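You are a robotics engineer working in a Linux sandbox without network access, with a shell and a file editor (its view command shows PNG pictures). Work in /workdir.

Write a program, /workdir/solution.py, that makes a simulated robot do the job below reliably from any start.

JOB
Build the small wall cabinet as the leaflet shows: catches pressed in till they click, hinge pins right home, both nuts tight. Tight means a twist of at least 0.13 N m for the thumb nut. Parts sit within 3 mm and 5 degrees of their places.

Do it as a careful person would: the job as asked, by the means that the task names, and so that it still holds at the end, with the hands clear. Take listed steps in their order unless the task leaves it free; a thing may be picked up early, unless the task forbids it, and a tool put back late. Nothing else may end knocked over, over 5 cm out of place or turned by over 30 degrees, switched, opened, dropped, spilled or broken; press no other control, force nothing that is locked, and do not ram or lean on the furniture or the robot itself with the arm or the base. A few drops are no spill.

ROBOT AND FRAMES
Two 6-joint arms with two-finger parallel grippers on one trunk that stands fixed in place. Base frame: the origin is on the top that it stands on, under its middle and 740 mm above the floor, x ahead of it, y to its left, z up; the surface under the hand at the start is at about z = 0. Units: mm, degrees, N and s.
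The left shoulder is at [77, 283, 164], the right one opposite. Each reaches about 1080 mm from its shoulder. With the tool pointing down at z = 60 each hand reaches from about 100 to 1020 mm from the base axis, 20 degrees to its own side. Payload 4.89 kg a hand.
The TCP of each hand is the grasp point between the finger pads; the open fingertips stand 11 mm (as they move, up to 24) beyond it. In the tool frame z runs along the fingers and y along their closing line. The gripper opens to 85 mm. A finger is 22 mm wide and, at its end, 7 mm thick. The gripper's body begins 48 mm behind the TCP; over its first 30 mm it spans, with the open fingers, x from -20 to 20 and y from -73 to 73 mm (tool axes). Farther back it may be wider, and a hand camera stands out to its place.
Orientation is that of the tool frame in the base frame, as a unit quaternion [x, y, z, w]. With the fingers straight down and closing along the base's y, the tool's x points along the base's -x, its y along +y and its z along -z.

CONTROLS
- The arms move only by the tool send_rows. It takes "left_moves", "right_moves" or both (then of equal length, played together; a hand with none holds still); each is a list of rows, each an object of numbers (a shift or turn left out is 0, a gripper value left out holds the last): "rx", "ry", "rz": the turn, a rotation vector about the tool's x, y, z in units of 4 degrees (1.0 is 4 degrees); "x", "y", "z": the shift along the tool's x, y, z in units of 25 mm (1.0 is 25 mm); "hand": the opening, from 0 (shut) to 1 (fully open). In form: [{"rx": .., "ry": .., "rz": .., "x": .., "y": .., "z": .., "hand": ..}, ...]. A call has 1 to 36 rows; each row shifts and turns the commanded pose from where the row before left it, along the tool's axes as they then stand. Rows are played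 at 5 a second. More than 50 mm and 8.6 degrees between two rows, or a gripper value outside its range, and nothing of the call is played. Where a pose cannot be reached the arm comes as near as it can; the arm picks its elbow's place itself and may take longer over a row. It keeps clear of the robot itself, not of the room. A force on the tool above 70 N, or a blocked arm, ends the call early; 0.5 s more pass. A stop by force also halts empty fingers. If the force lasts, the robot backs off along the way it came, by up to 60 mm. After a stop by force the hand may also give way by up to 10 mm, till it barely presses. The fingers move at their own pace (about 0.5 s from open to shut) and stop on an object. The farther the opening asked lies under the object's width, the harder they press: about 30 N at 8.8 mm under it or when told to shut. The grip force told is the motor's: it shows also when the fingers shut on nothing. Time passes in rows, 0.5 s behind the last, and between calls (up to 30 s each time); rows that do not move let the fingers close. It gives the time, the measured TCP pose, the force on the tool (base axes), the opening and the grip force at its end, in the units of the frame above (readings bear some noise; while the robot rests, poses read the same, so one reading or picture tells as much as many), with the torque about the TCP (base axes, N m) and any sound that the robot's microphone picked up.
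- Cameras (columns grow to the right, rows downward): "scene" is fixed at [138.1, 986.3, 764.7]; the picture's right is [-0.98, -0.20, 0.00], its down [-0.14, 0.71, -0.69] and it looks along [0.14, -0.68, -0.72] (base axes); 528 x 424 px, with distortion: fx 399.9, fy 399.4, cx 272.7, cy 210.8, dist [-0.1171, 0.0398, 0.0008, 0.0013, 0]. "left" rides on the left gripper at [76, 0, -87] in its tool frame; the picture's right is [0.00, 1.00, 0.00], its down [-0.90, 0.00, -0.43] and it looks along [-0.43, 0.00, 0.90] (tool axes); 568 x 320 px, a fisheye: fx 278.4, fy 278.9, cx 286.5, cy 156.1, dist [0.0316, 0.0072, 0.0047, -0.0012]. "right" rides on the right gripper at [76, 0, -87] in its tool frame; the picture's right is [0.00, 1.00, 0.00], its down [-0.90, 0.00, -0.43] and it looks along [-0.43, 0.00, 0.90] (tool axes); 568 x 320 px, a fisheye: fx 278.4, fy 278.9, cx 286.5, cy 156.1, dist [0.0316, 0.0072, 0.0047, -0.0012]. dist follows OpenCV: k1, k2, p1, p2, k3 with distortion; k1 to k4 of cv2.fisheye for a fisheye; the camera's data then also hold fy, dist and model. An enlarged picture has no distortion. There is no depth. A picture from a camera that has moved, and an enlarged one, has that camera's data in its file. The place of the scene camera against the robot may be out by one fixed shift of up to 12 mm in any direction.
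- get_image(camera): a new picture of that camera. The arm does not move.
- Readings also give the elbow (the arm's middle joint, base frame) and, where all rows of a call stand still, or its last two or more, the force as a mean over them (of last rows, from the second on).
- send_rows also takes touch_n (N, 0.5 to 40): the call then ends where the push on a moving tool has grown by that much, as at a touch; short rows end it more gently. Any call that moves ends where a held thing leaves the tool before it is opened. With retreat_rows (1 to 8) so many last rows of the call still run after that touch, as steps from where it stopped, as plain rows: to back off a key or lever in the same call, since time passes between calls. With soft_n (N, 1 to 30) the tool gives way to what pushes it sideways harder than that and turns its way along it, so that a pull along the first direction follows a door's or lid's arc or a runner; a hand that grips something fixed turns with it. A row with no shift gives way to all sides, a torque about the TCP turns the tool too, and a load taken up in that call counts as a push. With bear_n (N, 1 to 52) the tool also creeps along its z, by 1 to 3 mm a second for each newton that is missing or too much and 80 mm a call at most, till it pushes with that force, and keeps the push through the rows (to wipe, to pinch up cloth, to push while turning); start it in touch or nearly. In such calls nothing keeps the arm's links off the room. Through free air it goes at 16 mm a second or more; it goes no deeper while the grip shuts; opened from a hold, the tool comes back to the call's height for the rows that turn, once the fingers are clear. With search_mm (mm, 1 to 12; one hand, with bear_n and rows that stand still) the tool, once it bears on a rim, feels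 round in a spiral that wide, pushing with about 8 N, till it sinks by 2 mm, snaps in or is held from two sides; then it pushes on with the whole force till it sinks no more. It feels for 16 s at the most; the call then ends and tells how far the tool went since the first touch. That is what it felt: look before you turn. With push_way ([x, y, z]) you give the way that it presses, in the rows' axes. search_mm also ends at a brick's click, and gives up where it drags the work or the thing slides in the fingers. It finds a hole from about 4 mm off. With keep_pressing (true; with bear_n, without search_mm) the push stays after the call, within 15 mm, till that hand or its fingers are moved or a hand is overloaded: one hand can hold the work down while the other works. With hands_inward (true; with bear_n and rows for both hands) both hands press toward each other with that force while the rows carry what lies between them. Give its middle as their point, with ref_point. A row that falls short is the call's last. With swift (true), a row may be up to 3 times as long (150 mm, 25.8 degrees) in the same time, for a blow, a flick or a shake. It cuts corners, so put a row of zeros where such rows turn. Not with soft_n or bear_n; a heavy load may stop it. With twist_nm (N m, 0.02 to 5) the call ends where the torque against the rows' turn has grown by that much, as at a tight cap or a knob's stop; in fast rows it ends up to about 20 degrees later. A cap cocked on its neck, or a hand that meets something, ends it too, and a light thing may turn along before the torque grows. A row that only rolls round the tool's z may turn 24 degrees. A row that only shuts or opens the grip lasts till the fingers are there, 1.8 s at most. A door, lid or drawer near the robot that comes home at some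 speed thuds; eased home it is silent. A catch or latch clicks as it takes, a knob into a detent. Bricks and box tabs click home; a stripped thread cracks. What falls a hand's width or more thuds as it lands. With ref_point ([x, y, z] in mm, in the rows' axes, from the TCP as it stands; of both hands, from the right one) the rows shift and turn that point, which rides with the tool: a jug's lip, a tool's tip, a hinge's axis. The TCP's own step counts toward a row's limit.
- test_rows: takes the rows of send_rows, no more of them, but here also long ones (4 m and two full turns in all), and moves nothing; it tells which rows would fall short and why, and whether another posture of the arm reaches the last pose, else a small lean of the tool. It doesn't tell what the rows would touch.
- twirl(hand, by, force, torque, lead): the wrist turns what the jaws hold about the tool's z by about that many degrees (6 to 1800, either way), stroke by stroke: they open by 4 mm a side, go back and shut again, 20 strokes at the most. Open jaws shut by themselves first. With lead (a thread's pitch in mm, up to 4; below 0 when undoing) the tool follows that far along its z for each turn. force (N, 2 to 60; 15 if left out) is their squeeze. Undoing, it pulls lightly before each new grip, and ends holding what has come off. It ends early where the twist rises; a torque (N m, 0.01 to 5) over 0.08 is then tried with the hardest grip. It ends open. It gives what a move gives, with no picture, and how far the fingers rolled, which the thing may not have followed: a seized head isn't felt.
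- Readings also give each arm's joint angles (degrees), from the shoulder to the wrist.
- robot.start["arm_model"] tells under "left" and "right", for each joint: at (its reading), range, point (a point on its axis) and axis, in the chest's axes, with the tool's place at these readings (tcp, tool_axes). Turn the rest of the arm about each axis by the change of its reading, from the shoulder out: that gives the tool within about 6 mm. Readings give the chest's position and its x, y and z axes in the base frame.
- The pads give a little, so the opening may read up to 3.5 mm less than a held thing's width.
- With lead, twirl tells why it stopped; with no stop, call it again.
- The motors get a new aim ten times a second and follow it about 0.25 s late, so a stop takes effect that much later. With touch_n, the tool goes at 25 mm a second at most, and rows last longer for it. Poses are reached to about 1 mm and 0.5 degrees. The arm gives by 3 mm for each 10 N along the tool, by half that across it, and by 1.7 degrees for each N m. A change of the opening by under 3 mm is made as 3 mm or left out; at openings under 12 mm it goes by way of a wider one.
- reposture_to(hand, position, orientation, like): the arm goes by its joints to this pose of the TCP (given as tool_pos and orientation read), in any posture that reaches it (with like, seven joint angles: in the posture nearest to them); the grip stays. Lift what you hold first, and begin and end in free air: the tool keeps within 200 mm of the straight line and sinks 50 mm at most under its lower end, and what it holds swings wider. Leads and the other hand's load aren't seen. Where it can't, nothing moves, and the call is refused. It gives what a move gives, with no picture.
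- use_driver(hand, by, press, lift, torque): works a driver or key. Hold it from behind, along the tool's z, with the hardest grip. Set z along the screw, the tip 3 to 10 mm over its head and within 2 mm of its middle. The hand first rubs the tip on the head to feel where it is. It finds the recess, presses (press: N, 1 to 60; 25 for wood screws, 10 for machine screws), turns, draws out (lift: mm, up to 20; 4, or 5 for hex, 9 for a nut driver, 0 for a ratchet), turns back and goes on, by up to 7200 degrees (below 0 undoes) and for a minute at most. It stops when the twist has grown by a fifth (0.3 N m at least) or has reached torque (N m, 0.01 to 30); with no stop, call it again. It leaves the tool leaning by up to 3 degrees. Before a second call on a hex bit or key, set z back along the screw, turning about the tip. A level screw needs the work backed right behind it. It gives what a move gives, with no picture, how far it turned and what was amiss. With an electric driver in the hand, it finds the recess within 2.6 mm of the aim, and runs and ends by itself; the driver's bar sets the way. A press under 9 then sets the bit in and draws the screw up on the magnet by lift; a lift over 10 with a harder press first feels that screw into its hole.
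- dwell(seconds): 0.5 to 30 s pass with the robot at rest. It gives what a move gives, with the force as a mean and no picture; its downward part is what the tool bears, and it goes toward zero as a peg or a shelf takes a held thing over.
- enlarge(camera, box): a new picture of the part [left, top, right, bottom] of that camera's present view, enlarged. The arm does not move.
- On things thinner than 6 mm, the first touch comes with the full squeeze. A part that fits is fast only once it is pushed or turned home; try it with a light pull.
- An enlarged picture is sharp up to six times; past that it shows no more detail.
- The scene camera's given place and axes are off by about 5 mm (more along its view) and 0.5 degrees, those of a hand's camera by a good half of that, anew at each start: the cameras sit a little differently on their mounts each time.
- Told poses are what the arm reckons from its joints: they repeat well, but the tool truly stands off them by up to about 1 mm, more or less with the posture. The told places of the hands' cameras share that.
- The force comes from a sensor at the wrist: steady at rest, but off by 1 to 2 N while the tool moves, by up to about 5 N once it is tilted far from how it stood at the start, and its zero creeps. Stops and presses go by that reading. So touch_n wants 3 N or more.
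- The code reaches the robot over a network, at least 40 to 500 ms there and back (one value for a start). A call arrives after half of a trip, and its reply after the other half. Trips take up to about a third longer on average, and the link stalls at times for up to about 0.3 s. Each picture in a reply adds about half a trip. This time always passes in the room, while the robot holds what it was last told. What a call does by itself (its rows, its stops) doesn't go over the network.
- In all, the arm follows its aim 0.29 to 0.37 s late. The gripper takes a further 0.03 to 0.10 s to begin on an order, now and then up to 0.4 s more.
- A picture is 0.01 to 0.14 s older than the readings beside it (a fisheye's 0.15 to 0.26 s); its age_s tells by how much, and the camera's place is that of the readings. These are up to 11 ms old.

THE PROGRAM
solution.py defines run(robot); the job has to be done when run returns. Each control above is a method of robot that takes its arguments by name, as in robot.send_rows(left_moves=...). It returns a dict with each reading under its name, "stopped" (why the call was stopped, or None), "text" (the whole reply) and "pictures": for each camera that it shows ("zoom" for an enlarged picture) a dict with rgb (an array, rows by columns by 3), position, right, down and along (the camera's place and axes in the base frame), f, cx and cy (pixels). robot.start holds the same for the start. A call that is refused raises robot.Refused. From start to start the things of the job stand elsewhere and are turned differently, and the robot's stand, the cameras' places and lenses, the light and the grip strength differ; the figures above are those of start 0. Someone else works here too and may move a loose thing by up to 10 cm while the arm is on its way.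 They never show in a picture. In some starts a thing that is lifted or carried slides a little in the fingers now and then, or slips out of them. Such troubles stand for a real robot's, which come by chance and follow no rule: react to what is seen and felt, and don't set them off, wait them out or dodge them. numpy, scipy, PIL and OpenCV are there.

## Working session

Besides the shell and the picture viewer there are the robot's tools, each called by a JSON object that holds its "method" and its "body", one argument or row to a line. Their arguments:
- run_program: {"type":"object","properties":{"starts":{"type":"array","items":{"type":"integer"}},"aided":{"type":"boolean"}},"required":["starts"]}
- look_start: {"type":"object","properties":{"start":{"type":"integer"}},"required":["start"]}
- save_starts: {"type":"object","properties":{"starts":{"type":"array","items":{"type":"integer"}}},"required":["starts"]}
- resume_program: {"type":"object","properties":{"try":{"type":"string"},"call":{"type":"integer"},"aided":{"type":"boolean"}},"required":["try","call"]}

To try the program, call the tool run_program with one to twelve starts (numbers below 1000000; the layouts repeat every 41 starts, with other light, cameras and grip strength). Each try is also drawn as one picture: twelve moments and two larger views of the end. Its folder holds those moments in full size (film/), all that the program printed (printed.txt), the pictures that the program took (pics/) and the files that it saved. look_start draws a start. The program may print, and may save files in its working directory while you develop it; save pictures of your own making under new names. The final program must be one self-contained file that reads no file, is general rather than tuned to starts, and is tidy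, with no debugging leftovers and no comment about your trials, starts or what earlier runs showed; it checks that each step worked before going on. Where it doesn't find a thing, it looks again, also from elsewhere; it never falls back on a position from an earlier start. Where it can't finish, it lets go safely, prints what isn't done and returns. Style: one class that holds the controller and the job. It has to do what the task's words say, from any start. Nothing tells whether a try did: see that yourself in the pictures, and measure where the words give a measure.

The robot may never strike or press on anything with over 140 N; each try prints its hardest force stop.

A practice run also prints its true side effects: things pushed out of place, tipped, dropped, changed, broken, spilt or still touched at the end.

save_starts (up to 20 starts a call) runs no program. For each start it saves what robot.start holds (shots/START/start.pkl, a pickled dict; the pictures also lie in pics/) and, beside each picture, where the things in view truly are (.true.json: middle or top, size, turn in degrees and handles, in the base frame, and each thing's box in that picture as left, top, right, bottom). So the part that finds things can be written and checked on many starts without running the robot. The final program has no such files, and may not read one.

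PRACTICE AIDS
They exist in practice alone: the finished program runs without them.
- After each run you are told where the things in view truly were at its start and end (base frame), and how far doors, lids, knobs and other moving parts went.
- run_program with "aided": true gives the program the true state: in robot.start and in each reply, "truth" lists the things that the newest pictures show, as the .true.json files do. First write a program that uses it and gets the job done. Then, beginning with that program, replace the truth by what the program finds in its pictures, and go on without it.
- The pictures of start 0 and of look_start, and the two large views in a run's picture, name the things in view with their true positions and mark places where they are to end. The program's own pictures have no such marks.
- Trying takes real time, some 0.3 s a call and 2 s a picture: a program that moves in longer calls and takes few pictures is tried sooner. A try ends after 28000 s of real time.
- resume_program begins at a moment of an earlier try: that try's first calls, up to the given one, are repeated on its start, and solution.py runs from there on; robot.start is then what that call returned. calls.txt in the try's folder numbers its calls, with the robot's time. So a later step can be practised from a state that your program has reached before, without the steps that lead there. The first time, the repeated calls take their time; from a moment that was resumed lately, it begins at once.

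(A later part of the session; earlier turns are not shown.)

```bash
cd /workdir && cat src/20_motion.py src/30_vision.py
```

```text
class CabinetBuilder:
    """The controller of both arms, and the job."""

    def __init__(self, robot):
        self.robot = robot
        self.state = robot.start
        self.mount = {hand: MOUNT for hand in HANDS}
        self.held = {hand: None for hand in HANDS}
        self.things = []
        self.cabinet = None
        self.bare_places = np.zeros((0, 3))
        self.clutter = np.array([[0.0, 0.0, -1000.0, 0.0]])
        self.mistaken = []
        self.hindered = []
        self.lost = {}
        self.slots = {}
        self.calibrated = set()
        arms = np.vstack([self.arm_balls(hand, self.pose(hand)) for hand in HANDS])
        self.wall = max((arms[:, 0] + arms[:, 3]).max() + 14, 700)
        pictures, model = robot.start["pictures"], robot.start["arm_model"]
        self.lens = {hand: pictures[hand] for hand in HANDS}
        told = [np.array(model[hand]["tool_axes"]).T @ MOUNT[:3, :3] for hand in HANDS]
        seen = [self.camera_axes(pictures[hand]) for hand in HANDS]
        self.axes_fix = Rotation.from_matrix([a @ b.T for a, b in zip(told, seen)]).mean().as_matrix()

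    # ------------------------------------------------------------------ readings

    def call(self, name, **arguments):
        reply = getattr(self.robot, name)(**arguments)
        if "clock" in reply:
            self.state = reply
        return reply

    def pose(self, hand):
        T = shift(*self.state[hand + "_tool_pos"])
        T[:3, :3] = Rotation.from_quat(self.state[hand + "_orientation"]).as_matrix()
        return T

    def width(self, hand):
        return self.state[hand + "_gripper_width"]

    def force(self, hand):
        return np.array(self.state[hand + "_contact_force"])

    def torque(self, hand):
        return np.array(self.state[hand + "_ft_torque"])

    # ------------------------------------------------------------------ reach and clearance

    @staticmethod
    def joints(hand, T):
        """The joint angles and the links (as balls) of an arm with its tool at T; None out of reach."""
        mirror = np.array([1.0, SIDE[hand], 1.0])
        tool_x, tool_z = T[:3, 0] * mirror, T[:3, 2] * mirror
        base = np.array([60.0, 420.0, 164.0])
        wrist3 = T[:3, 3] * mirror - 241.8 * tool_z
        out = wrist3 - base
        radius = np.hypot(out[0], out[1])
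        if radius < 140:
            return None
        heading = np.arctan2(out[1], out[0]) + np.arcsin(134 / radius)
        ahead = np.array([np.cos(heading), np.sin(heading), 0.0])
        inward = np.array([ahead[1], -ahead[0], 0.0])
        in_plane = np.hypot(tool_z @ ahead, tool_z[2])
        axis = (tool_z @ ahead * UP - tool_z[2] * ahead) / max(in_plane, 1e-6)
        wrist2 = wrist3 - 100 * axis
        far, high = (wrist2 - base) @ ahead, wrist2[2] - base[2]
        cosine = (far ** 2 + high ** 2 - 425 ** 2 - 392 ** 2) / (2 * 425 * 392)
        if abs(cosine) > 1:
            return None
        bend = np.arccos(cosine)
        lean = np.arctan2(far, high) - np.arctan2(392 * np.sin(bend), 425 + 392 * cosine)
        q = np.degrees([-heading, lean, bend, lean + bend - np.arctan2(axis @ ahead, axis[2]) + np.pi / 2,
                        np.arctan2(in_plane, tool_z @ inward),
                        np.arctan2(tool_x @ np.cross(tool_z, axis), -tool_x @ axis)])
        q[3] = (q[3] + 76) % 360 - 76
        if (q < (-168, -93, 8, -63, 12, -173)).any() or (q > (168, 110, 161, 270, 168, 173)).any():
            return None
        elbow = base + 425 * (np.sin(lean) * ahead + np.cos(lean) * UP)
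        wrist1 = wrist2 - 127 * inward
        inner = np.vstack([beads(base - 140 * UP, base, 62, 5), beads(base + 35 * inward, base + 138 * inward, 60, 4),
                           beads(base + 138 * inward + (elbow - base) * 0.15, elbow + 138 * inward, 50, 10)])
        middle = np.vstack([beads(elbow + 138 * inward, elbow, 60, 3), beads(elbow, wrist1, 42, 9)])
        outer = np.vstack([beads(wrist1, wrist2, 42, 4), beads(wrist2, wrist3, 42, 3),
                           beads(wrist3 - 15 * tool_z, wrist3 + 100 * tool_z, 40, 4)])
        for balls in (inner, middle, outer):
            balls[:, :3] *= mirror
        return q, inner, middle, outer

    @staticmethod
    @lru_cache(64)
    def gripper_balls(width):
        """The gripper and its camera in the tool frame."""
        tip, half = fingertip(width), width / 2
        balls = [[0, 0, -72, 26], [0, 0, -100, 37], [0, 0, -128, 38], [55, 0, -120, 20],
                 [81, 10, -98, 19], [81, -10, -98, 19]]
        for s in (1, -1):
            balls += [[x, s * (half + 3.3), tip - z, 3.4] for x in (-7.6, 0, 7.6) for z in (3.4, 10, 17)]
            balls += [[x, s * (half + 6), tip - 25, 7.5] for x in (-4, 4)]
            balls += [[x, s * (half + 12), tip - 40, 11] for x in (-4, 4)]
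            balls += [[0, s * (half + 19), tip - 54, 14], [0, s * (0.5 * half + 36), -47, 14],
                      [0, s * (0.25 * half + 48), -65, 14], [0, s * 34, -75, 20]]
        return np.array(balls, float)

    def hand_balls(self, hand, T, width=None):
        """The gripper at T with what it holds."""
        balls, thing = self.gripper_balls(self.width(hand) if width is None else width), self.held[hand]
        if thing is not None:
            balls = np.vstack([balls, balls_at(thing.in_hand, filling(thing.name))])
        return balls_at(T, balls)

    def links(self, hand, T, margin):
        """The forearm and the wrist as balls, with a margin round them."""
        arm = self.joints(hand, T)
        return np.zeros((0, 4)) if arm is None else np.vstack(arm[2:]) + (0, 0, 0, margin)

    def arm_balls(self, hand, T, width=None):
        return np.vstack([self.links(hand, T, 10), self.hand_balls(hand, T, width)])

    @staticmethod
    def gap(a, b):
        return (cdist(a[:, :3], b[:, :3]) - a[:, None, 3] - b[None, :, 3]).min()

    def envelope(self, hand, T, width=None):
        """The room that the robot keeps free round an arm: up to the elbow, the forearm, and from the wrist on."""
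        arm = self.joints(hand, T)
        if arm is None:
            return None
        q, inner, middle, outer = arm
        inner[:, 3] += np.repeat((14, 34, 14, 7, 33), (1, 1, 3, 4, 10))
        middle[3:, 3] = outer[:4, 3] = 57
        half = (self.width(hand) if width is None else width) / 2
        sides = [(0, s * y, z, radius) for s in (1, -1) for y, z, radius in (
            (half + 7, 7, 16), (half + 9, -10, 16), (half + 12, -26, 16), (half / 4 + 45, -68, 24), (30, -80, 24))]
        gripper = np.vstack([sides, beads((0, 0, -93), (0, 0, -126), 53, 3)])
        return q, inner, middle, np.vstack([outer, balls_at(T, gripper), self.hand_balls(hand, T, width)])

    def robot_gap(self, hand, T, width=None, other=None):
        """The least distance of the hand at T from the robot itself, the other hand being at `other`."""
        arm = self.envelope(hand, T, width)
        if arm is None:
            return -np.inf
        q, inner, middle, outer = arm
        moving = np.vstack([outer, middle, inner[-8:]])
        least = min(self.gap(outer, inner), 4 * (159 - q[2]), self.gap(moving, MAST))
        rest = self.envelope(OTHER[hand], self.pose(OTHER[hand]) if other is None else other)
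        if rest is not None:
            least = min(least, self.gap(moving, rest[1]), self.gap(moving, np.vstack(rest[2:])) - 15)
        return least

    def distances(self, balls, ignore=()):
        """How far each ball is from the wall and the known things."""
        boxes = [(thing.pose @ centre, half) for thing in self.things for centre, half in KINDS[thing.name].boxes
                 if not any(thing is other for other in (*ignore, *self.held.values()))]
        least = self.wall - balls[:, 0]
        if boxes:
            centres, halves = (np.array(column) for column in zip(*boxes))
            outside = np.abs((balls[:, :3] - centres[:, None, :3, 3]) @ centres[:, :3, :3]) - halves[:, None]
            least = np.minimum(least, (norm(np.maximum(outside, 0)) + np.minimum(outside.max(2), 0)).min(0))
        return least - balls[:, 3]

    def clearance(self, balls, ignore=()):
        return self.distances(balls, ignore).min()

    def room_gap(self, hand, T, width=None):
        """The least distance of the arm with its hand at T from the table and the known things."""
        balls = self.arm_balls(hand, T, width)
        return min(self.clearance(balls), (balls[:, 2] - balls[:, 3]).min())

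    # ------------------------------------------------------------------ motion

    @staticmethod
    def rows_along(poses, step=48.0, turn=8.4):
        rows = []
        for A, B in zip(poses, poses[1:]):
            way, rotation = B[:3, 3] - A[:3, 3], turn_between(A, B)
            count = int(max(norm(way) / step, norm(rotation) / turn)) + 1
            for i in range(count):
                axes = (A @ spin(rotation * i / count))[:3, :3]
                values = np.r_[axes.T @ way / 25, rotation / 4] / count
                rows.append(dict(zip(("x", "y", "z", "rx", "ry", "rz"), values.tolist())))
        return rows

    def send(self, hand, rows, **options):
        """Plays rows, and gives the last reply."""
        for first in range(0, len(rows), 36):
            reply = self.call("send_rows", **{hand + "_moves": rows[first:first + 36]}, **options)
            self.check_load(hand)
            if reply["stopped"] or "out of reach" in reply["text"]:
                break
        return reply

    def move(self, hand, *poses, step=48.0, turn=8.4, rest=0, opening=None, **options):
        """Goes through the poses in straight lines and stands still for `rest` rows."""
        rows = self.rows_along([self.pose(hand), *poses], step, turn) + [{} for _ in range(rest)]
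        if opening is not None:
            rows[0]["hand"] = opening / 85
        return self.send(hand, rows, **options)

    def slide(self, hand, way, **options):
        """Shifts the tool by a vector in the base frame."""
        return self.move(hand, shift(*way) @ self.pose(hand), **options)

    def grip(self, hand, opening):
        return self.send(hand, [{"hand": opening / 85}])

    @staticmethod
    def arcs(hand, A, B):
        """The ways from A to B round the arm's base, for each way of turning the wrist."""
        base = np.array([60.0, 420.0 * SIDE[hand]])

        def coordinates(T):
            out = T[:2, 3] - base
            axis = np.cross(-UP, T[:3, 2])
            tilt = unit(axis) * np.degrees(np.arctan2(norm(axis), -T[2, 2]))
            return np.r_[np.arctan2(out[1], out[0]), norm(out), T[2, 3], yaw_of(spin(-tilt) @ T @ DOWN), tilt]

        a, b = coordinates(A), coordinates(B)
        short = wrap(b[3] - a[3])
        for roll in (short, short - np.copysign(360, short)):
            change = b - a
            change[3] = roll
            length = np.hypot(change[0] * max(a[1], b[1]), norm(change[1:3]))
            count = int(max(length / 46, np.hypot(roll, norm(change[4:])) / 8.2)) + 1
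            steps = [a + change * i / count for i in range(1, count + 1)]
            yield [shift(*base + c[1] * np.array([np.cos(c[0]), np.sin(c[0])]), c[2]) @ spin(c[4:])
                   @ spin(UP * c[3]) @ DOWN for c in steps]

    def way_is_clear(self, hand, poses, width, margin):
        last = self.joints(hand, self.pose(hand))
        for T in poses:
            arm = self.joints(hand, T)
            if arm is None or (last is not None and np.abs(arm[0] - last[0]).max() > 90):
                return False
            last = arm
        return all(self.robot_gap(hand, T, width) > margin and self.room_gap(hand, T, width) > 12 for T in poses)

    def raised(self, hand, T, height):
        """A pose, lifted towards a height as far as the arm reaches with ease."""
        for z in np.arange(height, T[2, 3], -25):
            lifted = shift(z=z - T[2, 3]) @ T
            arm = self.joints(hand, lifted)
            if arm is not None and arm[0][2] > 18:
                return lifted
        return T

    def ways(self, hand, goal, width):
        """Ways to the goal that are clear of what is known: up, round the base and down. Low ones first."""
        start = self.pose(hand)
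        base = np.array([60.0, 420.0 * SIDE[hand]])
        for margin, rise in product((14.0, -4.0), (0, 40, 90, 160, 240)):
            height = max(start[2, 3], goal[2, 3]) + rise
            A, B = (self.raised(hand, T, height) for T in (start, goal))
            easy = [shift(*unit(out) * (np.clip(norm(out), 430, 700) - norm(out)), height - T[2, 3]) @ T
                    for T, out in ((A, A[:2, 3] - base), (B, B[:2, 3] - base))]
            swing = np.diff([np.degrees(np.arctan2(*(T[:2, 3] - base)[::-1])) for T in (A, B)])[0]
            swung = frame((*base, 0), swing) @ shift(*-base)
            for stops in ([A, B], [A, *easy, B], [A, swung @ A, B], [A, inv(swung) @ B, B]):
                legs = [list(self.arcs(hand, P, Q)) for P, Q in zip(stops, stops[1:])]
                for choice in (0, 1):
                    across = [T for i, leg in enumerate(legs) for T in leg[choice if i == len(legs) // 2 else 0]]
                    if self.way_is_clear(hand, across, width, margin):
                        yield [A] * (A[2, 3] > start[2, 3] + 1).item() + across + [goal] * (B[2, 3] > goal[2, 3] + 1).item()

    def travel(self, hand, goal, then=(), opening=None, rest=3, step=48.0, turn=8.4):
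        """Takes the hand through free air to a pose from which it can go on to `then`. Gives what hinders, if anything."""
        width = self.width(hand) if opening is None else max(opening, self.width(hand))
        verdict = "the other arm or a thing"
        for way in islice(self.ways(hand, goal, width), 4):
            outline = self.rows_along([self.pose(hand), *way[len(way) // 28::len(way) // 28 + 1], goal, *then], 2000, 170)
            verdict = self.call("test_rows", **{hand + "_moves": outline})["text"]
            if "every row is in reach" in verdict:
                if self.move(hand, *way, step=step, turn=turn, rest=rest, opening=opening)["stopped"]:
                    raise RuntimeError("the hand met something on its way")
                return None if norm(self.pose(hand)[:3, 3] - goal[:3, 3]) < 12 else self.state["text"]
        return verdict

    def parked(self, hand, heading=75.0):
        """A pose out of the other hand's way, the arm pointing `heading` degrees to its own side."""
        side = SIDE[hand]
        return frame((60, 420 * side, 340), heading * side) @ shift(450, -134 * side, 0) @ DOWN

    def park(self, hand, heading=75.0, **options):
        goal = self.parked(hand, heading)
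        return norm(self.pose(hand)[:3, 3] - goal[:3, 3]) < 20 or not self.travel(hand, goal, **{"rest": 0, **options})

    def parkings(self, hand, poses):
        """The headings at which the other arm had best park while the hand is at these poses."""
        rooms = {}
        for heading in PARKING:
            place = self.parked(OTHER[hand], heading)
            there = norm((place - self.pose(OTHER[hand]))[:3, 3]) < 20
            rooms[heading] = min(*(self.robot_gap(hand, T, other=place) for T in poses), 40) + there
        return [heading for heading in sorted(PARKING, key=lambda heading: -rooms[heading])[:2] if rooms[heading] > -15]

    def go(self, hand, goal, then=(), **options):
        """Travels to a pose, the other arm making room first. False if it cannot be done."""
        for heading in self.parkings(hand, (goal, *then)):
            if not self.park(OTHER[hand], heading) and self.robot_gap(hand, goal) < 35 and self.park(hand, **options):
                self.park(OTHER[hand], heading)
            hindrance = self.travel(hand, goal, then, **options)
            if hindrance is None or "other arm" not in hindrance:
                return hindrance is None
        return False
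    # ------------------------------------------------------------------ pictures

    @staticmethod
    def camera_axes(picture):
        return Rotation.from_matrix(np.array([picture["right"], picture["down"], picture["along"]]).T).as_matrix()

    def shoot(self, hand, points, near=False):
        """An enlarged picture from a hand at rest that just holds these points."""
        seen = at(inv(self.pose(hand) @ self.mount[hand]), points)
        seen = seen[:, :2] / np.maximum(seen[:, 2:], 0.4 * norm(seen)[:, None])
        low, high = seen.min(0), seen.max(0)
        middle, half = (low + high) / 2, max((high - low).max() / 2, 0.17)
        ends = np.array([middle - (half, 0), middle + (half, 0)])
        lens = self.lens[hand]
        angle = np.arctan(norm(ends))
        angle = angle * (1 + np.polyval(np.r_[lens["dist"][::-1], 0], angle ** 2))
        pixels = (lens["cx"], lens["cy"]) + lens["f"] * angle[:, None] * unit(ends)
        rows, columns = lens["rgb"].shape[:2]
        row = int(np.clip(pixels[:, 1].mean(), 4, rows - 4))
        box = [int(np.clip(pixels[0, 0], 0, columns - 60)), row - 4, int(np.clip(pixels[1, 0], 60, columns)), row + 4]
        picture = self.call("enlarge", camera=hand, box=box)["pictures"]["zoom"]
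        tool = self.pose(hand)
        tool[:3, :3] = self.axes_fix @ self.camera_axes(picture) @ MOUNT[:3, :3].T
        picture = {"rgb": picture["rgb"].astype(np.float32), "f": picture["f"], "hand": hand, "tool": tool,
                   "centre": np.array([picture["cx"], picture["cy"]]), "width": self.width(hand)}
        picture["free"] = self.free_view(picture, near)
        return picture

    @staticmethod
    def ring(centre, radius, count=16):
        angles = np.linspace(0, 2 * np.pi, count, endpoint=False)
        return np.asarray(centre, float) + radius * np.c_[np.cos(angles), np.sin(angles), np.zeros(count)]
```

```bash
cd /workdir && cat src/35_fit.py src/40_find.py
```

```text
    def camera(self, picture):
        return picture["tool"] @ self.mount[picture["hand"]]

    @staticmethod
    def project(picture, points):
        """Pixels of points given in the camera's frame."""
        return picture["centre"] + picture["f"] * points[..., :2] / np.maximum(points[..., 2:], 1.0)

    def free_view(self, picture, near):
        """The mask of a picture's pixels that neither the robot nor its load hides; near things only the hands hide."""
        hand = picture["hand"]
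        balls = []
        for h, T in ((hand, picture["tool"]), (OTHER[hand], self.pose(OTHER[hand]))):
            arm = self.joints(h, T)
            balls += [self.hand_balls(h, T) + (0, 0, 0, 2.0 if h in self.calibrated else 6.0)]
            balls += [links + (0, 0, 0, 14.0) for links in (arm or ())[1:2 if h == hand else 4] if not near]
        balls = np.vstack(balls)
        centres = at(inv(self.camera(picture)), balls[:, :3])
        mask = np.ones(picture["rgb"].shape[:2], np.uint8)
        for centre, radius in zip(centres, balls[:, 3]):
            if centre[2] > radius + 4:
                across = unit(np.cross(centre, (1.0, 0.0, 0.0)))
                rim = at(np.c_[across, np.cross(unit(centre), across), centre, centre], self.ring((0, 0, 0), radius))
                cv2.fillConvexPoly(mask, self.project(picture, rim).clip(-4000, 4000).astype(np.int32), 0)
        mask[:4], mask[-4:], mask[:, :4], mask[:, -4:] = 0, 0, 0, 0
        return mask

    def in_sight(self, picture, points):
        """Which of the points (camera frame) the picture shows."""
        pixels = self.project(picture, points).clip(0, np.array(picture["free"].shape[::-1]) - 1).astype(int)
        return (points[..., 2] > 10) & (picture["free"][pixels[..., 1], pixels[..., 0]] > 0)

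    def flatten(self, picture, image, centre, cells, scale):
        """An image of the picture as a map of the level plane round a centre, and where that map holds."""
        steps = np.arange(-cells, cells + 1) * scale
        points = np.asarray(centre, float) + np.dstack([*np.meshgrid(steps, steps), np.zeros((len(steps),) * 2)])
        points = at(inv(self.camera(picture)), points)
        blur = 0.4 * scale * picture["f"] / max(self.camera(picture)[2, 3] - centre[2], 50.0)
        pixels = self.project(picture, points).astype(np.float32)
        flat = cv2.remap(cv2.GaussianBlur(image, (0, 0), blur), pixels[..., 0], pixels[..., 1], cv2.INTER_LINEAR,
                         None, cv2.BORDER_REPLICATE)
        return flat, self.in_sight(picture, points)

    @staticmethod
    def traced(edges, mapping):
        """Edges on a plane that `mapping` takes points to: places, directions and normals to the brighter side."""
        places = mapping(edges[:, :3])
        along = unit(mapping(edges[:, :3] + 0.1 * edges[:, 3:6]) - places)
        normals = along[:, ::-1] * (-1, 1)
        normals[((mapping(edges[:, :3] + 0.1 * edges[:, 6:]) - places) * normals).sum(1) < 0] *= -1
        return places, along, normals

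    def scan(self, picture, shade, outline, pose, radius, turns, scale, count=1):
        """The best places (score, pose) of an outline, shifted up to a radius from a pose and turned about z."""
        eye = self.camera(picture)[:3, 3]
        level = at(pose, outline(at(inv(pose), eye))[:, :3])[:, 2].mean()
        centre = np.r_[pose[:2, 3], level]
        poses = [shift(*centre) @ spin(UP * turn) @ shift(*-centre) @ pose for turn in turns]
        traces = [self.traced(moved(T, outline(at(inv(T), eye))),
                              lambda p: (eye + (p - eye) * (level - eye[2]) / (p[:, 2:] - eye[2]) - centre)[:, :2] / scale)
                  for T in poses]
        margin = int(max(np.abs(trace[0]).max() for trace in traces)) + 2
        cells = margin + int(radius / scale)
        flat, seen = self.flatten(picture, shade(picture["rgb"]), centre, cells, scale)
        flat = cv2.GaussianBlur(flat, (0, 0), 0.7)
        slope = np.array(np.gradient(flat)[::-1])
        maps = np.float32(np.r_[slope / (np.hypot(*slope) + 0.03 * np.abs(flat) + 1.0), [np.ones_like(flat)]] * seen)
        scores = []
        for places, _, normals in traces:
            sums = []
            for layer, values in zip(maps, (*normals.T, 1.0)):
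                template = np.zeros((2 * margin + 1,) * 2, np.float32)
                np.add.at(template, tuple(np.round(places[:, ::-1] + margin).astype(int).T), values)
                sums.append(cv2.matchTemplate(layer, template, cv2.TM_CCORR))
            scores.append((sums[0] + sums[1]) / (0.2 * len(places) + 0.8 * np.maximum(sums[2], 0.4 * len(places))))
        best, which = np.max(scores, 0), np.argmax(scores, 0)
        rows, columns = np.nonzero(best >= cv2.dilate(best, np.ones((2 * int(6 / scale) + 3,) * 2)))
        order = np.argsort(-best[rows, columns])[:count]
        return [(float(best[r, c]), shift(*(np.array([c, r]) - cells + margin) * scale) @ poses[which[r, c]])
                for r, c in zip(rows[order], columns[order])]

    def support(self, picture, name, pose, blur=1.2):
        """How well a picture's edges follow the outline of a thing at a pose, up to 1."""
        sort = KINDS[name]
        if (sort.shade, blur) not in picture:
            image = cv2.GaussianBlur(sort.shade(picture["rgb"]), (0, 0), blur)
            slope = np.dstack(np.gradient(image)[::-1])
            picture[sort.shade, blur] = slope / (norm(slope) + (0.025 * np.abs(image) + 0.9) / blur)[..., None]
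        T = inv(self.camera(picture)) @ pose
        edges = moved(T, sort.outline(inv(T)[:3, 3]))
        seen = edges[self.in_sight(picture, edges[:, :3])]
        pixels, _, normals = self.traced(seen, lambda points: self.project(picture, points))
        columns, rows = pixels.round().astype(int).T
        return (picture[sort.shade, blur][rows, columns] * normals).sum() / (
            0.2 * len(edges) + 0.8 * max(len(seen), 0.4 * len(edges)))

    def colours(self, picture, points):
        """The picture's colours at points of the base frame."""
        pixels = self.project(picture, at(inv(self.camera(picture)), points)).astype(np.float32)[None]
        return cv2.remap(picture["rgb"], pixels, None, cv2.INTER_LINEAR, None, cv2.BORDER_REPLICATE)[0]

    def match(self, picture, shade, edges, reach):
        """For edges in the camera's frame: the nearest like edges in the picture, their normals and contrasts."""
        pixels, along, normals = self.traced(edges, lambda points: self.project(picture, points))
        steps = np.arange(-np.ceil(reach) - 3, np.ceil(reach) + 3.1, 0.5)
        profile = 0
        for offset in (-1.5, 0, 1.5):
            grid = ((pixels + offset * along)[:, None] + normals[:, None] * steps[:, None]).astype(np.float32)
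            profile += cv2.remap(shade, grid[..., 0], grid[..., 1], cv2.INTER_LINEAR, None, cv2.BORDER_REPLICATE) / 3
        slope = 2 * gaussian_filter1d(profile, 1.6, axis=1, order=1)
        slope = np.where(edges[:, 6:].any(1)[:, None], slope, np.abs(slope))
        peaks = np.zeros(slope.shape, bool)
        peaks[:, 5:-5] = (slope[:, 5:-5] >= slope[:, 4:-6]) & (slope[:, 5:-5] > slope[:, 6:-4])
        merit = np.where(peaks, np.sqrt(np.maximum(slope, 0)) * np.exp(-0.5 * (steps / reach) ** 2), 0)
        best, rows = merit.argmax(1).clip(1, len(steps) - 2), np.arange(len(edges))
        a, b, c = (slope[rows, best + k] for k in (-1, 0, 1))
        offsets = steps[best] + (0.25 * (a - c) / np.minimum(a - 2 * b + c, -1e-6)).clip(-0.5, 0.5)
        return pixels + normals * offsets[:, None], normals, np.where(merit[rows, best] > 0, b, 0)

    def fit(self, views, pose, spread, reaches=(4.0, 2.0, 1.0, 0.5), hidden=True):
        """Moves a pose till its outlines lie on the edges of the pictures.

        A view is (picture, shade, outline). `spread` tells how far the pose may be off along and round its
        own axes, `reaches` how far (mm) each round looks. Gives the pose and the share of edges found.
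        """
        spread, values, share = np.asarray(spread, float), np.zeros(6), 0.0
        shades = [np.ascontiguousarray(shade(picture["rgb"]), np.float32) for picture, shade, _ in views]

        def placed(v):
            return pose @ shift(*v[:3] * spread[:3]) @ spin(v[3:] * spread[3:])

        for reach in reaches:
            pairs = []
            for (picture, _, outline), shade in zip(views, shades):
                to_camera = inv(self.camera(picture))
                T = to_camera @ placed(values)
                edges = outline(inv(T)[:3, 3])
                if hidden:
                    edges = edges[self.in_sight(picture, at(T, edges[:, :3]))]
                if len(edges) >= 4:
                    pixels = max(reach * picture["f"] / np.median(at(T, edges[:, :3])[:, 2]), 1.5)
                    found = self.match(picture, shade, moved(T, edges), pixels)
                    pairs.append((picture, to_camera, edges[:, :3], *found, np.full(len(edges), pixels)))
            if not pairs:
                return pose, 0.0
            contrast, width = (np.concatenate([pair[i] for pair in pairs]) for i in (5, 6))
            trust = np.minimum(contrast / (0.5 * np.percentile(contrast, 70) + 1e-6), 1) * (contrast > 1.0)

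            def misses(v):
                return np.concatenate([((self.project(picture, at(to_camera @ placed(v), points)) - aims) * normals)
                                       .sum(1) for picture, to_camera, points, aims, normals, _, _ in pairs])

            for softness in (1.0, 0.5, 0.3, 0.3):
                miss = misses(values)
                slopes = np.array([(misses(values + 1e-3 * e) - miss) / 1e-3 for e in np.eye(6)])
                weight = trust / (1 + (miss / (softness * width)) ** 2) ** 2 / np.maximum(width / 3, 1) ** 2
                values -= np.linalg.solve(slopes * weight @ slopes.T + np.eye(6), slopes @ (weight * miss) + values)
            share = np.mean((np.abs(misses(values)) < np.maximum(0.6 * width, 1.0)) & (contrast > 1.5))
        return placed(values), share

    # ------------------------------------------------------------------ finding things

    def add(self, name, pose):
        thing = SimpleNamespace(name=name, pose=pose, seat=None, in_hand=None, width=None, sought=False, views=[])
        self.things.append(thing)
        return thing

    def forget(self, *things):
        self.things = [other for other in self.things if not any(other is thing for thing in things)]

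    def loose(self, *names):
        return [thing for thing in self.things if thing.name in names and thing.seat is None]

    def fitted(self, name):
        return [thing for thing in self.things if thing.name == name and thing.seat is not None]

    def missing(self, name):
        """How many things of a kind have not been found."""
        return KINDS[name].count - sum(part_of(thing.name) == part_of(name) for thing in self.things)

    def set_cabinet(self, pose):
        self.cabinet.pose = pose
        for thing in self.things:
            if thing.seat is not None:
                thing.pose = pose @ thing.seat

    @staticmethod
    def covers(thing, points, margin):
        outline, places = corners(thing.name, margin), at(inv(thing.pose), points)
        return ((places > outline.min(0)) & (places < outline.max(0)))[..., :2].all(-1)

    def taken_up(self, name, pose, but=None):
        """Whether another known thing is at this place."""
        carriers = ("strip", "rack") if KINDS[name].boxes[0][1][0] > 50 else ("strip",)
        return any(self.covers(thing, pose[:3, 3], 4.0) for thing in self.things
                   if thing is not but and thing.name not in carriers)

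    def spot(self, picture, name, pose, radius, turns=None, count=40):
        """The places (score, pose) round a pose where a picture shows a thing of this kind, best first."""
        sort = KINDS[name]
        turns = np.arange(0, max(sort.turn, 1), sort.step) if turns is None else turns
        scale = min(sort.scale, max(radius / 30, sort.scale / 2))
        return [(score, T) for score, T in self.scan(picture, sort.shade, sort.outline, pose, radius, turns, scale, count)
                if score > sort.least and (not sort.looks or sort.looks(lambda points: self.colours(picture, at(T, points))))]

    def heights(self, name, pose):
        """The heights at which a thing may rest at a place."""
        heights = KINDS[name].heights
        for carrier in self.loose("strip" if name in SMALL_PARTS + ("pin",) else "rack" if name == "rail" else None):
            return [max(heights) if self.covers(carrier, pose[:3, 3], 3.0) else min(heights)]
        return heights

    def along_sight(self, picture, name, pose, height):
        """A pose moved along the line of sight to rest at a height. Outside its cradle a pin lies on its head and tip."""
        sight = pose[:3, 3] - self.camera(picture)[:3, 3]
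        tilt = 4.45 if name == "pin" and abs(height - KINDS[name].heights[0]) > 2 else 0
        return frame(pose[:3, 3] + sight * (height - pose[2, 3]) / sight[2], yaw_of(pose)) @ spin((0, tilt, 0))

    def pick_out(self, name, pictures):
        """Adds the missing things of a kind where the pictures show them best and agree."""
        sort, found = KINDS[name], []
        for i, picture in enumerate(pictures if self.missing(name) else ()):
            for score, T in self.spot(picture, name, frame((*at(picture["tool"], (-20, 0, 0))[:2], sort.heights[0])), 330):
                score -= 0.12 * sum(other == name and norm(place - T[:2, 3]) < 20 for other, place in self.mistaken)
                if name in SMALL_PARTS:
                    score -= 0.4 * max(0.8 - self.openness(picture, T[:3, 3]), 0)
                if score > sort.least and 0 < T[0, 3] < 640 and norm(self.clutter[:, :2] - T[:2, 3]).min() > 12:
                    found += [(score - 0.005 * k, i, self.along_sight(picture, name, T, height))
                              for k, height in enumerate(self.heights(name, T))]
        if not found:
            return
        scores, sources, poses = (np.array(column) for column in zip(*found))
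        backing = (scores - sort.least) * np.exp(-(cdist(poses[:, :3, 3], poses[:, :3, 3]) / 12) ** 2)
        merits = scores + 0.25 * sum((backing * (sources == i)).max(1) * (sources != i) for i in set(sources))
        for k in np.argsort(-merits):
            if self.missing(name) and not self.taken_up(name, poses[k]):
                self.add(name, self.hinge_side(pictures[sources[k]], name, poses[k]) if name in ("cabinet", "door") else poses[k])

    def hinge_side(self, picture, name, pose):
        """The pose or its half turn, whichever has the knuckles where the picture shows them."""
        outline = knuckle_outline(((98, 112), (136, 150)), HINGE_Z) if name == "cabinet" else knuckle_outline(((113, 135),), 0.5)
        pose, _ = self.fit([(picture, lightness, KINDS[name].outline)], pose, (5, 5, 5, 0, 0, 2), (4, 2, 1))
        return max((pose @ S for S in HALF_TURN),
                   key=lambda T: self.scan(picture, lightness, outline, T, 4, (0,), 1.0)[0][0])

    def shows_table(self, picture, points):
        """Which of the points a picture shows at all, and which of them with the bare table behind."""
        if "hues" not in picture:
            rgb = cv2.GaussianBlur(picture["rgb"], (0, 0), 1.5)
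            hues = rgb / (rgb.sum(-1, keepdims=True) + 1)
            free = hues[picture["free"] > 0]
            green = free @ (-0.75, 1, -0.25)
            picture["hues"] = hues - np.median(free[green >= np.percentile(green, 75)], 0)
        shown = self.in_sight(picture, at(inv(self.camera(picture)), points))
        return shown, shown & (norm(self.colours(dict(picture, rgb=picture["hues"]), points)) < 0.035)

    def openness(self, picture, place):
        """The share of bare table or strip round a place."""
        around = self.ring(place * (1, 1, 0.5), 23, 24)
        shown, bare = self.shows_table(picture, around)
        for strip in self.loose("strip"):
            bare |= self.covers(strip, around, 8.0)
        return bare[shown].sum() / max(shown.sum(), 8)

    def map_table(self, pictures):
        """Notes the bare places on the table, and tall things that are not part of the job."""
        def against_table(points):
            return np.any([self.shows_table(picture, points) for picture in pictures], 0)

        points = np.array([(x, y, 0.0) for x in range(130, 560, 25) for y in range(-400, 420, 25)])
        self.bare_places = points[np.all([against_table(points + offset)[1] for offset in self.ring((0, 0, 0), 22, 8)], 0)]
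        xs, ys = np.meshgrid(np.arange(100, 640, 8.0), np.arange(-760, -150, 8.0))
        points = np.c_[xs.ravel(), ys.ravel(), np.full(xs.size, 65.0)]
        seen, bare = against_table(points)
        strange = seen & ~bare
        for thing in self.things:
            strange &= ~self.covers(thing, points, 25.0)
        strange = cv2.morphologyEx(strange.reshape(xs.shape).astype(np.uint8), cv2.MORPH_OPEN, np.ones((4, 4)))
        columns = points[strange.ravel() > 0]
        self.clutter = np.vstack([(0, 0, -1000, 0), *(np.c_[columns[:, :2], np.full((len(columns), 2), (z, 5))]
                                                      for z in (25, 45, 62, 80))])

    def add_fixtures(self, pictures):
        """The leaflet behind the cabinet, the rack under the boards and the strip under the pins."""
        if self.missing("leaflet"):
            far_side = at(self.cabinet.pose, corners("cabinet"))[:, 0].max()
            behind = frame((far_side + 30, self.cabinet.pose[1, 3], 0))
            leaflets = [entry for picture in pictures for entry in self.spot(picture, "leaflet", behind, 140, (-2, 0, 2))
                        if 0 < entry[1][0, 3] - far_side < 130]
            leaflet = self.add("leaflet", max(leaflets, key=lambda entry: entry[0])[1] if leaflets else shift(-15) @ behind)
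            self.wall = max(self.wall, leaflet.pose[0, 3] + 185)
        divider, rails = self.loose("divider"), self.loose("rail")
        if divider and rails:
            self.forget(*self.loose("rack"))
            side = np.sign(at(inv(divider[0].pose), rails[0].pose[:3, 3])[1])
            self.add("rack", divider[0].pose @ shift(0, side * 106, -35))
        pins = [thing.pose[:3, 3] for thing in self.loose("pin")]
        if len(pins) == 2 and abs(norm(pins[1] - pins[0]) - 322) < 25:
            self.forget(*self.loose("strip"))
            along = pins[1] - pins[0]
            self.add("strip", frame((*np.mean(pins, 0)[:2], 0), np.degrees(np.arctan2(along[1], along[0]))))

    def take_stock(self, pictures):
        """Notes where the parts that are not fitted yet lie."""
        self.forget(*[thing for thing in self.loose(*(SMALL_PARTS if self.calibrated else PARTS)) if not thing.views])
        self.clutter = self.clutter[:1]
        self.pick_out("cabinet", pictures)
        if self.missing("cabinet"):
            return
        self.cabinet, = self.loose("cabinet")
        for name in LARGE_PARTS:
            self.add_fixtures(pictures)
            self.pick_out(name, pictures)
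        self.add_fixtures(pictures)
        self.map_table(pictures)
        for name in SMALL_PARTS:
            self.pick_out(name, pictures)

    def survey(self):
        """Looks over the table, and from more places if something is missing. Gives the pictures."""
        pictures = []
        for views in VIEWS:
            for hand, place, yaw in views:
                if self.go(hand, frame(place, yaw) @ DOWN, opening=85):
                    sight = at(self.pose(hand) @ MOUNT, [(-198, -270, 300), (198, 126, 300)])
                    pictures.append(self.shoot(hand, sight))
            self.take_stock(pictures)
            if len(self.mistaken) < 2 and not any(self.missing(name) for name in PARTS):
                break
        self.note("stock", [(t.name, *t.pose[:2, 3].round().tolist(), round(yaw_of(t.pose))) for t in self.things if t.seat is None])
        if self.cabinet is None:
            raise RuntimeError("the cabinet was not found")
        return pictures

    def refine(self, picture, name, pose):
        """Fits a thing that rests on a level surface to a picture."""
        sort = KINDS[name]
        return self.fit([(picture, sort.shade, sort.fine or sort.outline)], pose,
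                        (3, 3, 0.3 + 2 * sort.pitch, 0, sort.pitch, 5 * bool(sort.turn)), (2, 1, 0.5, 0.3))

    def examine(self, hand, thing, radius=14.0):
        """Measures a thing from where the hand is; False if it is not within the radius of its known place."""
        sort = KINDS[thing.name]
        picture = self.shoot(hand, at(thing.pose, corners(thing.name, radius + 6)), radius < 30)
        if thing.views:
            return self.examine_dropped(picture, thing)
        turns = np.arange(-3 * sort.step, 3.1 * sort.step, sort.step / 2) if sort.turn else (0,)
        if sort.turn and (sort.step > 15 or radius > 30):
            turns = np.arange(0, sort.turn, min(sort.step, 10))
        found = []
        for height in self.heights(thing.name, thing.pose):
            guess = self.along_sight(picture, thing.name, thing.pose, height)
            spots = [T for _, T in self.spot(picture, thing.name, guess, radius, turns, 5)
                     if not self.taken_up(thing.name, T, thing)]
            found += [self.refine(picture, thing.name, T) for T in spots[:1]]
        self.note(thing.name, "examine", [(round(norm((T - thing.pose)[:2, 3]), 1), round(share, 2), T[:3, 3].round(1), round(yaw_of(T), 1), round(57.3 * T[2, 0], 1)) for T, share in found])
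        if found:
            thing.pose = max(found, key=lambda fit: fit[1] - 0.04 * norm((fit[0] - thing.pose)[:2, 3]))[0]
        return bool(found)

    def find_cabinet(self, picture, radius=12.0):
        """Measures the cabinet in a picture; False if it is not within the radius of its known place."""
        shut = self.fitted("door")
        outline, offset = (panelled_outline, shut[0].seat) if shut else (cabinet_outline, np.eye(4))
        span = 5.0 if radius < 30 else 30.0
        gauged = picture["hand"] in self.calibrated
        score, pose = max((self.scan(picture, lightness, outline, shift(z=z) @ self.cabinet.pose @ offset, radius,
                                     np.arange(-span, span + 0.1), 1.5 if radius < 30 else 2.5)[0]
                           for z in ((0,) if gauged else (0, -8, 8))), key=lambda entry: entry[0])
        pose, share = self.fit([(picture, lightness, outline)], pose, (4, 4, 0.5 if gauged else 10, 0.05, 0.05, 2),
                               (2.5, 1.2, 0.6, 0.4))
        if not gauged:
            pose[2, 3] = offset[2, 3]
        if shut:
            pose, _ = self.fit([(picture, lightness, face_outline)], pose, (0.3, 0.3, 0.3, 0, 0, 0.1), (1.0, 0.6, 0.4))
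        pose = pose @ inv(offset)
        self.note("cabinet", round(score, 2), round(share, 2), pose[:3, 3].round(2), round(yaw_of(pose), 2))
        if share < 0.7 or score < 0.36:
            return False
        self.set_cabinet(frame(pose[:3, 3], yaw_of(pose)))
        return True

    def glance(self, hand):
        """Measures the cabinet from where the hand is."""
        picture = self.shoot(hand, at(self.cabinet.pose, corners("cabinet", 8))[1::2])
        return self.find_cabinet(picture)

    def sight_hinge(self, hand, side):
        """Measures the cabinet by the corner where a pin goes in; False if that is not near its known place."""
        middle, corner = shift(side * 124, HINGE_Y, HINGE_Z), corner_outline(side)
        pose = self.cabinet.pose @ middle
        picture = self.shoot(hand, at(pose, [(side * x, y, 0) for x in (-45, 85) for y in (-35, 90)]), True)
        score, pose = self.scan(picture, lightness, lambda eye: np.vstack([corner, barrel_outline(eye)]), pose, 18,
                                np.arange(-6, 6.1), 1.0)[0]
        pose, share = self.fit([(picture, lightness, lambda eye: corner)], pose, (2, 2, 0, 0, 0, 1), (1.5, 0.8, 0.4))
        door = pose
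        pose, ends = self.fit([(picture, lightness, barrel_ends)], pose, (1, 0, 0, 0, 0, 0), (1.5, 0.8, 0.4))
        self.note("  hinge", round(score, 2), round(share, 2), round(ends, 2), (inv(self.cabinet.pose @ middle) @ pose)[:2, 3].round(2), round(yaw_of(pose), 2), (inv(door) @ pose)[0, 3].round(2))
        if score > 0.45 and share > 0.7:
            self.set_cabinet(pose @ inv(middle))
        return score > 0.45 and share > 0.7

    def over_cabinet(self, hand, height, opening=None):
        """Takes the hand over the cabinet, the camera looking across it."""
        centre = self.cabinet.pose[:3, 3]
        yaw = (yaw_of(self.cabinet.pose) + 45) % 90 - 45
        towards = unit(np.array([60.0, 420.0 * SIDE[hand], 0.0]) - centre)
        return any(self.go(hand, frame(centre + nearer * towards, yaw) @ shift(-25, 0, height) @ DOWN, opening=opening)
                   for nearer in (0, 40, 80, 130))

    def look_for_cabinet(self, hand):
        for height, radius in ((250, 130), (340, 160)):
            if self.over_cabinet(hand, height):
                picture = self.shoot(hand, at(self.cabinet.pose, corners("cabinet", height / 5)))
                if self.find_cabinet(picture) or self.find_cabinet(picture, radius):
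                    return picture
        raise RuntimeError("the cabinet was not found")

    def calibrate(self, hand):
        """Finds how the camera sits on the hand: its tilt from the cabinet's rim, its place from the fingers."""
        high = self.look_for_cabinet(hand)
        rim, share = self.fit([(high, lightness, cabinet_outline)], self.cabinet.pose, (5, 5, 5, 1, 1, 1), (2, 1, 0.5, 0.5))
        if share > 0.8:
            turn = spin(high["tool"][:3, :3].T @ np.degrees(np.cross(rim[:3, 2], UP)))
            self.mount[hand] = shift(*MOUNT[:3, 3]) @ turn @ shift(*-MOUNT[:3, 3]) @ MOUNT
        views = []
        for opening in (24.0, 70.0):
            self.over_cabinet(hand, 150, opening)
            half, tip = self.width(hand) / 2 + 14, fingertip(self.width(hand))
            picture = self.shoot(hand, at(self.pose(hand), [(11, y, z) for y in (-half, half) for z in (tip + 12, tip - 20)]))
            picture["tool"] = np.eye(4)
            views.append((picture, lightness, lambda eye, width=picture["width"]: finger_outline(width)))
        roughly = [self.fit(views[:1], shift(z=z), (6, 6, 0, 0, 0, 0), (7, 3, 1), hidden=False)[0] for z in (0, -7, 7)]
        fingers, share = max((self.fit(views, T, (4, 4, 4, 0, 0, 0.5), (3, 1.5, 0.6, 0.3), hidden=False) for T in roughly),
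                             key=lambda fit: fit[1])
        self.mount[hand] = inv(fingers) @ self.mount[hand]
        self.note("mount", hand, round(share, 2), (self.mount[hand] - MOUNT)[:3, 3].round(2), turn_between(MOUNT, self.mount[hand]).round(2))
        self.calibrated.add(hand)
        self.find_cabinet(high)
```

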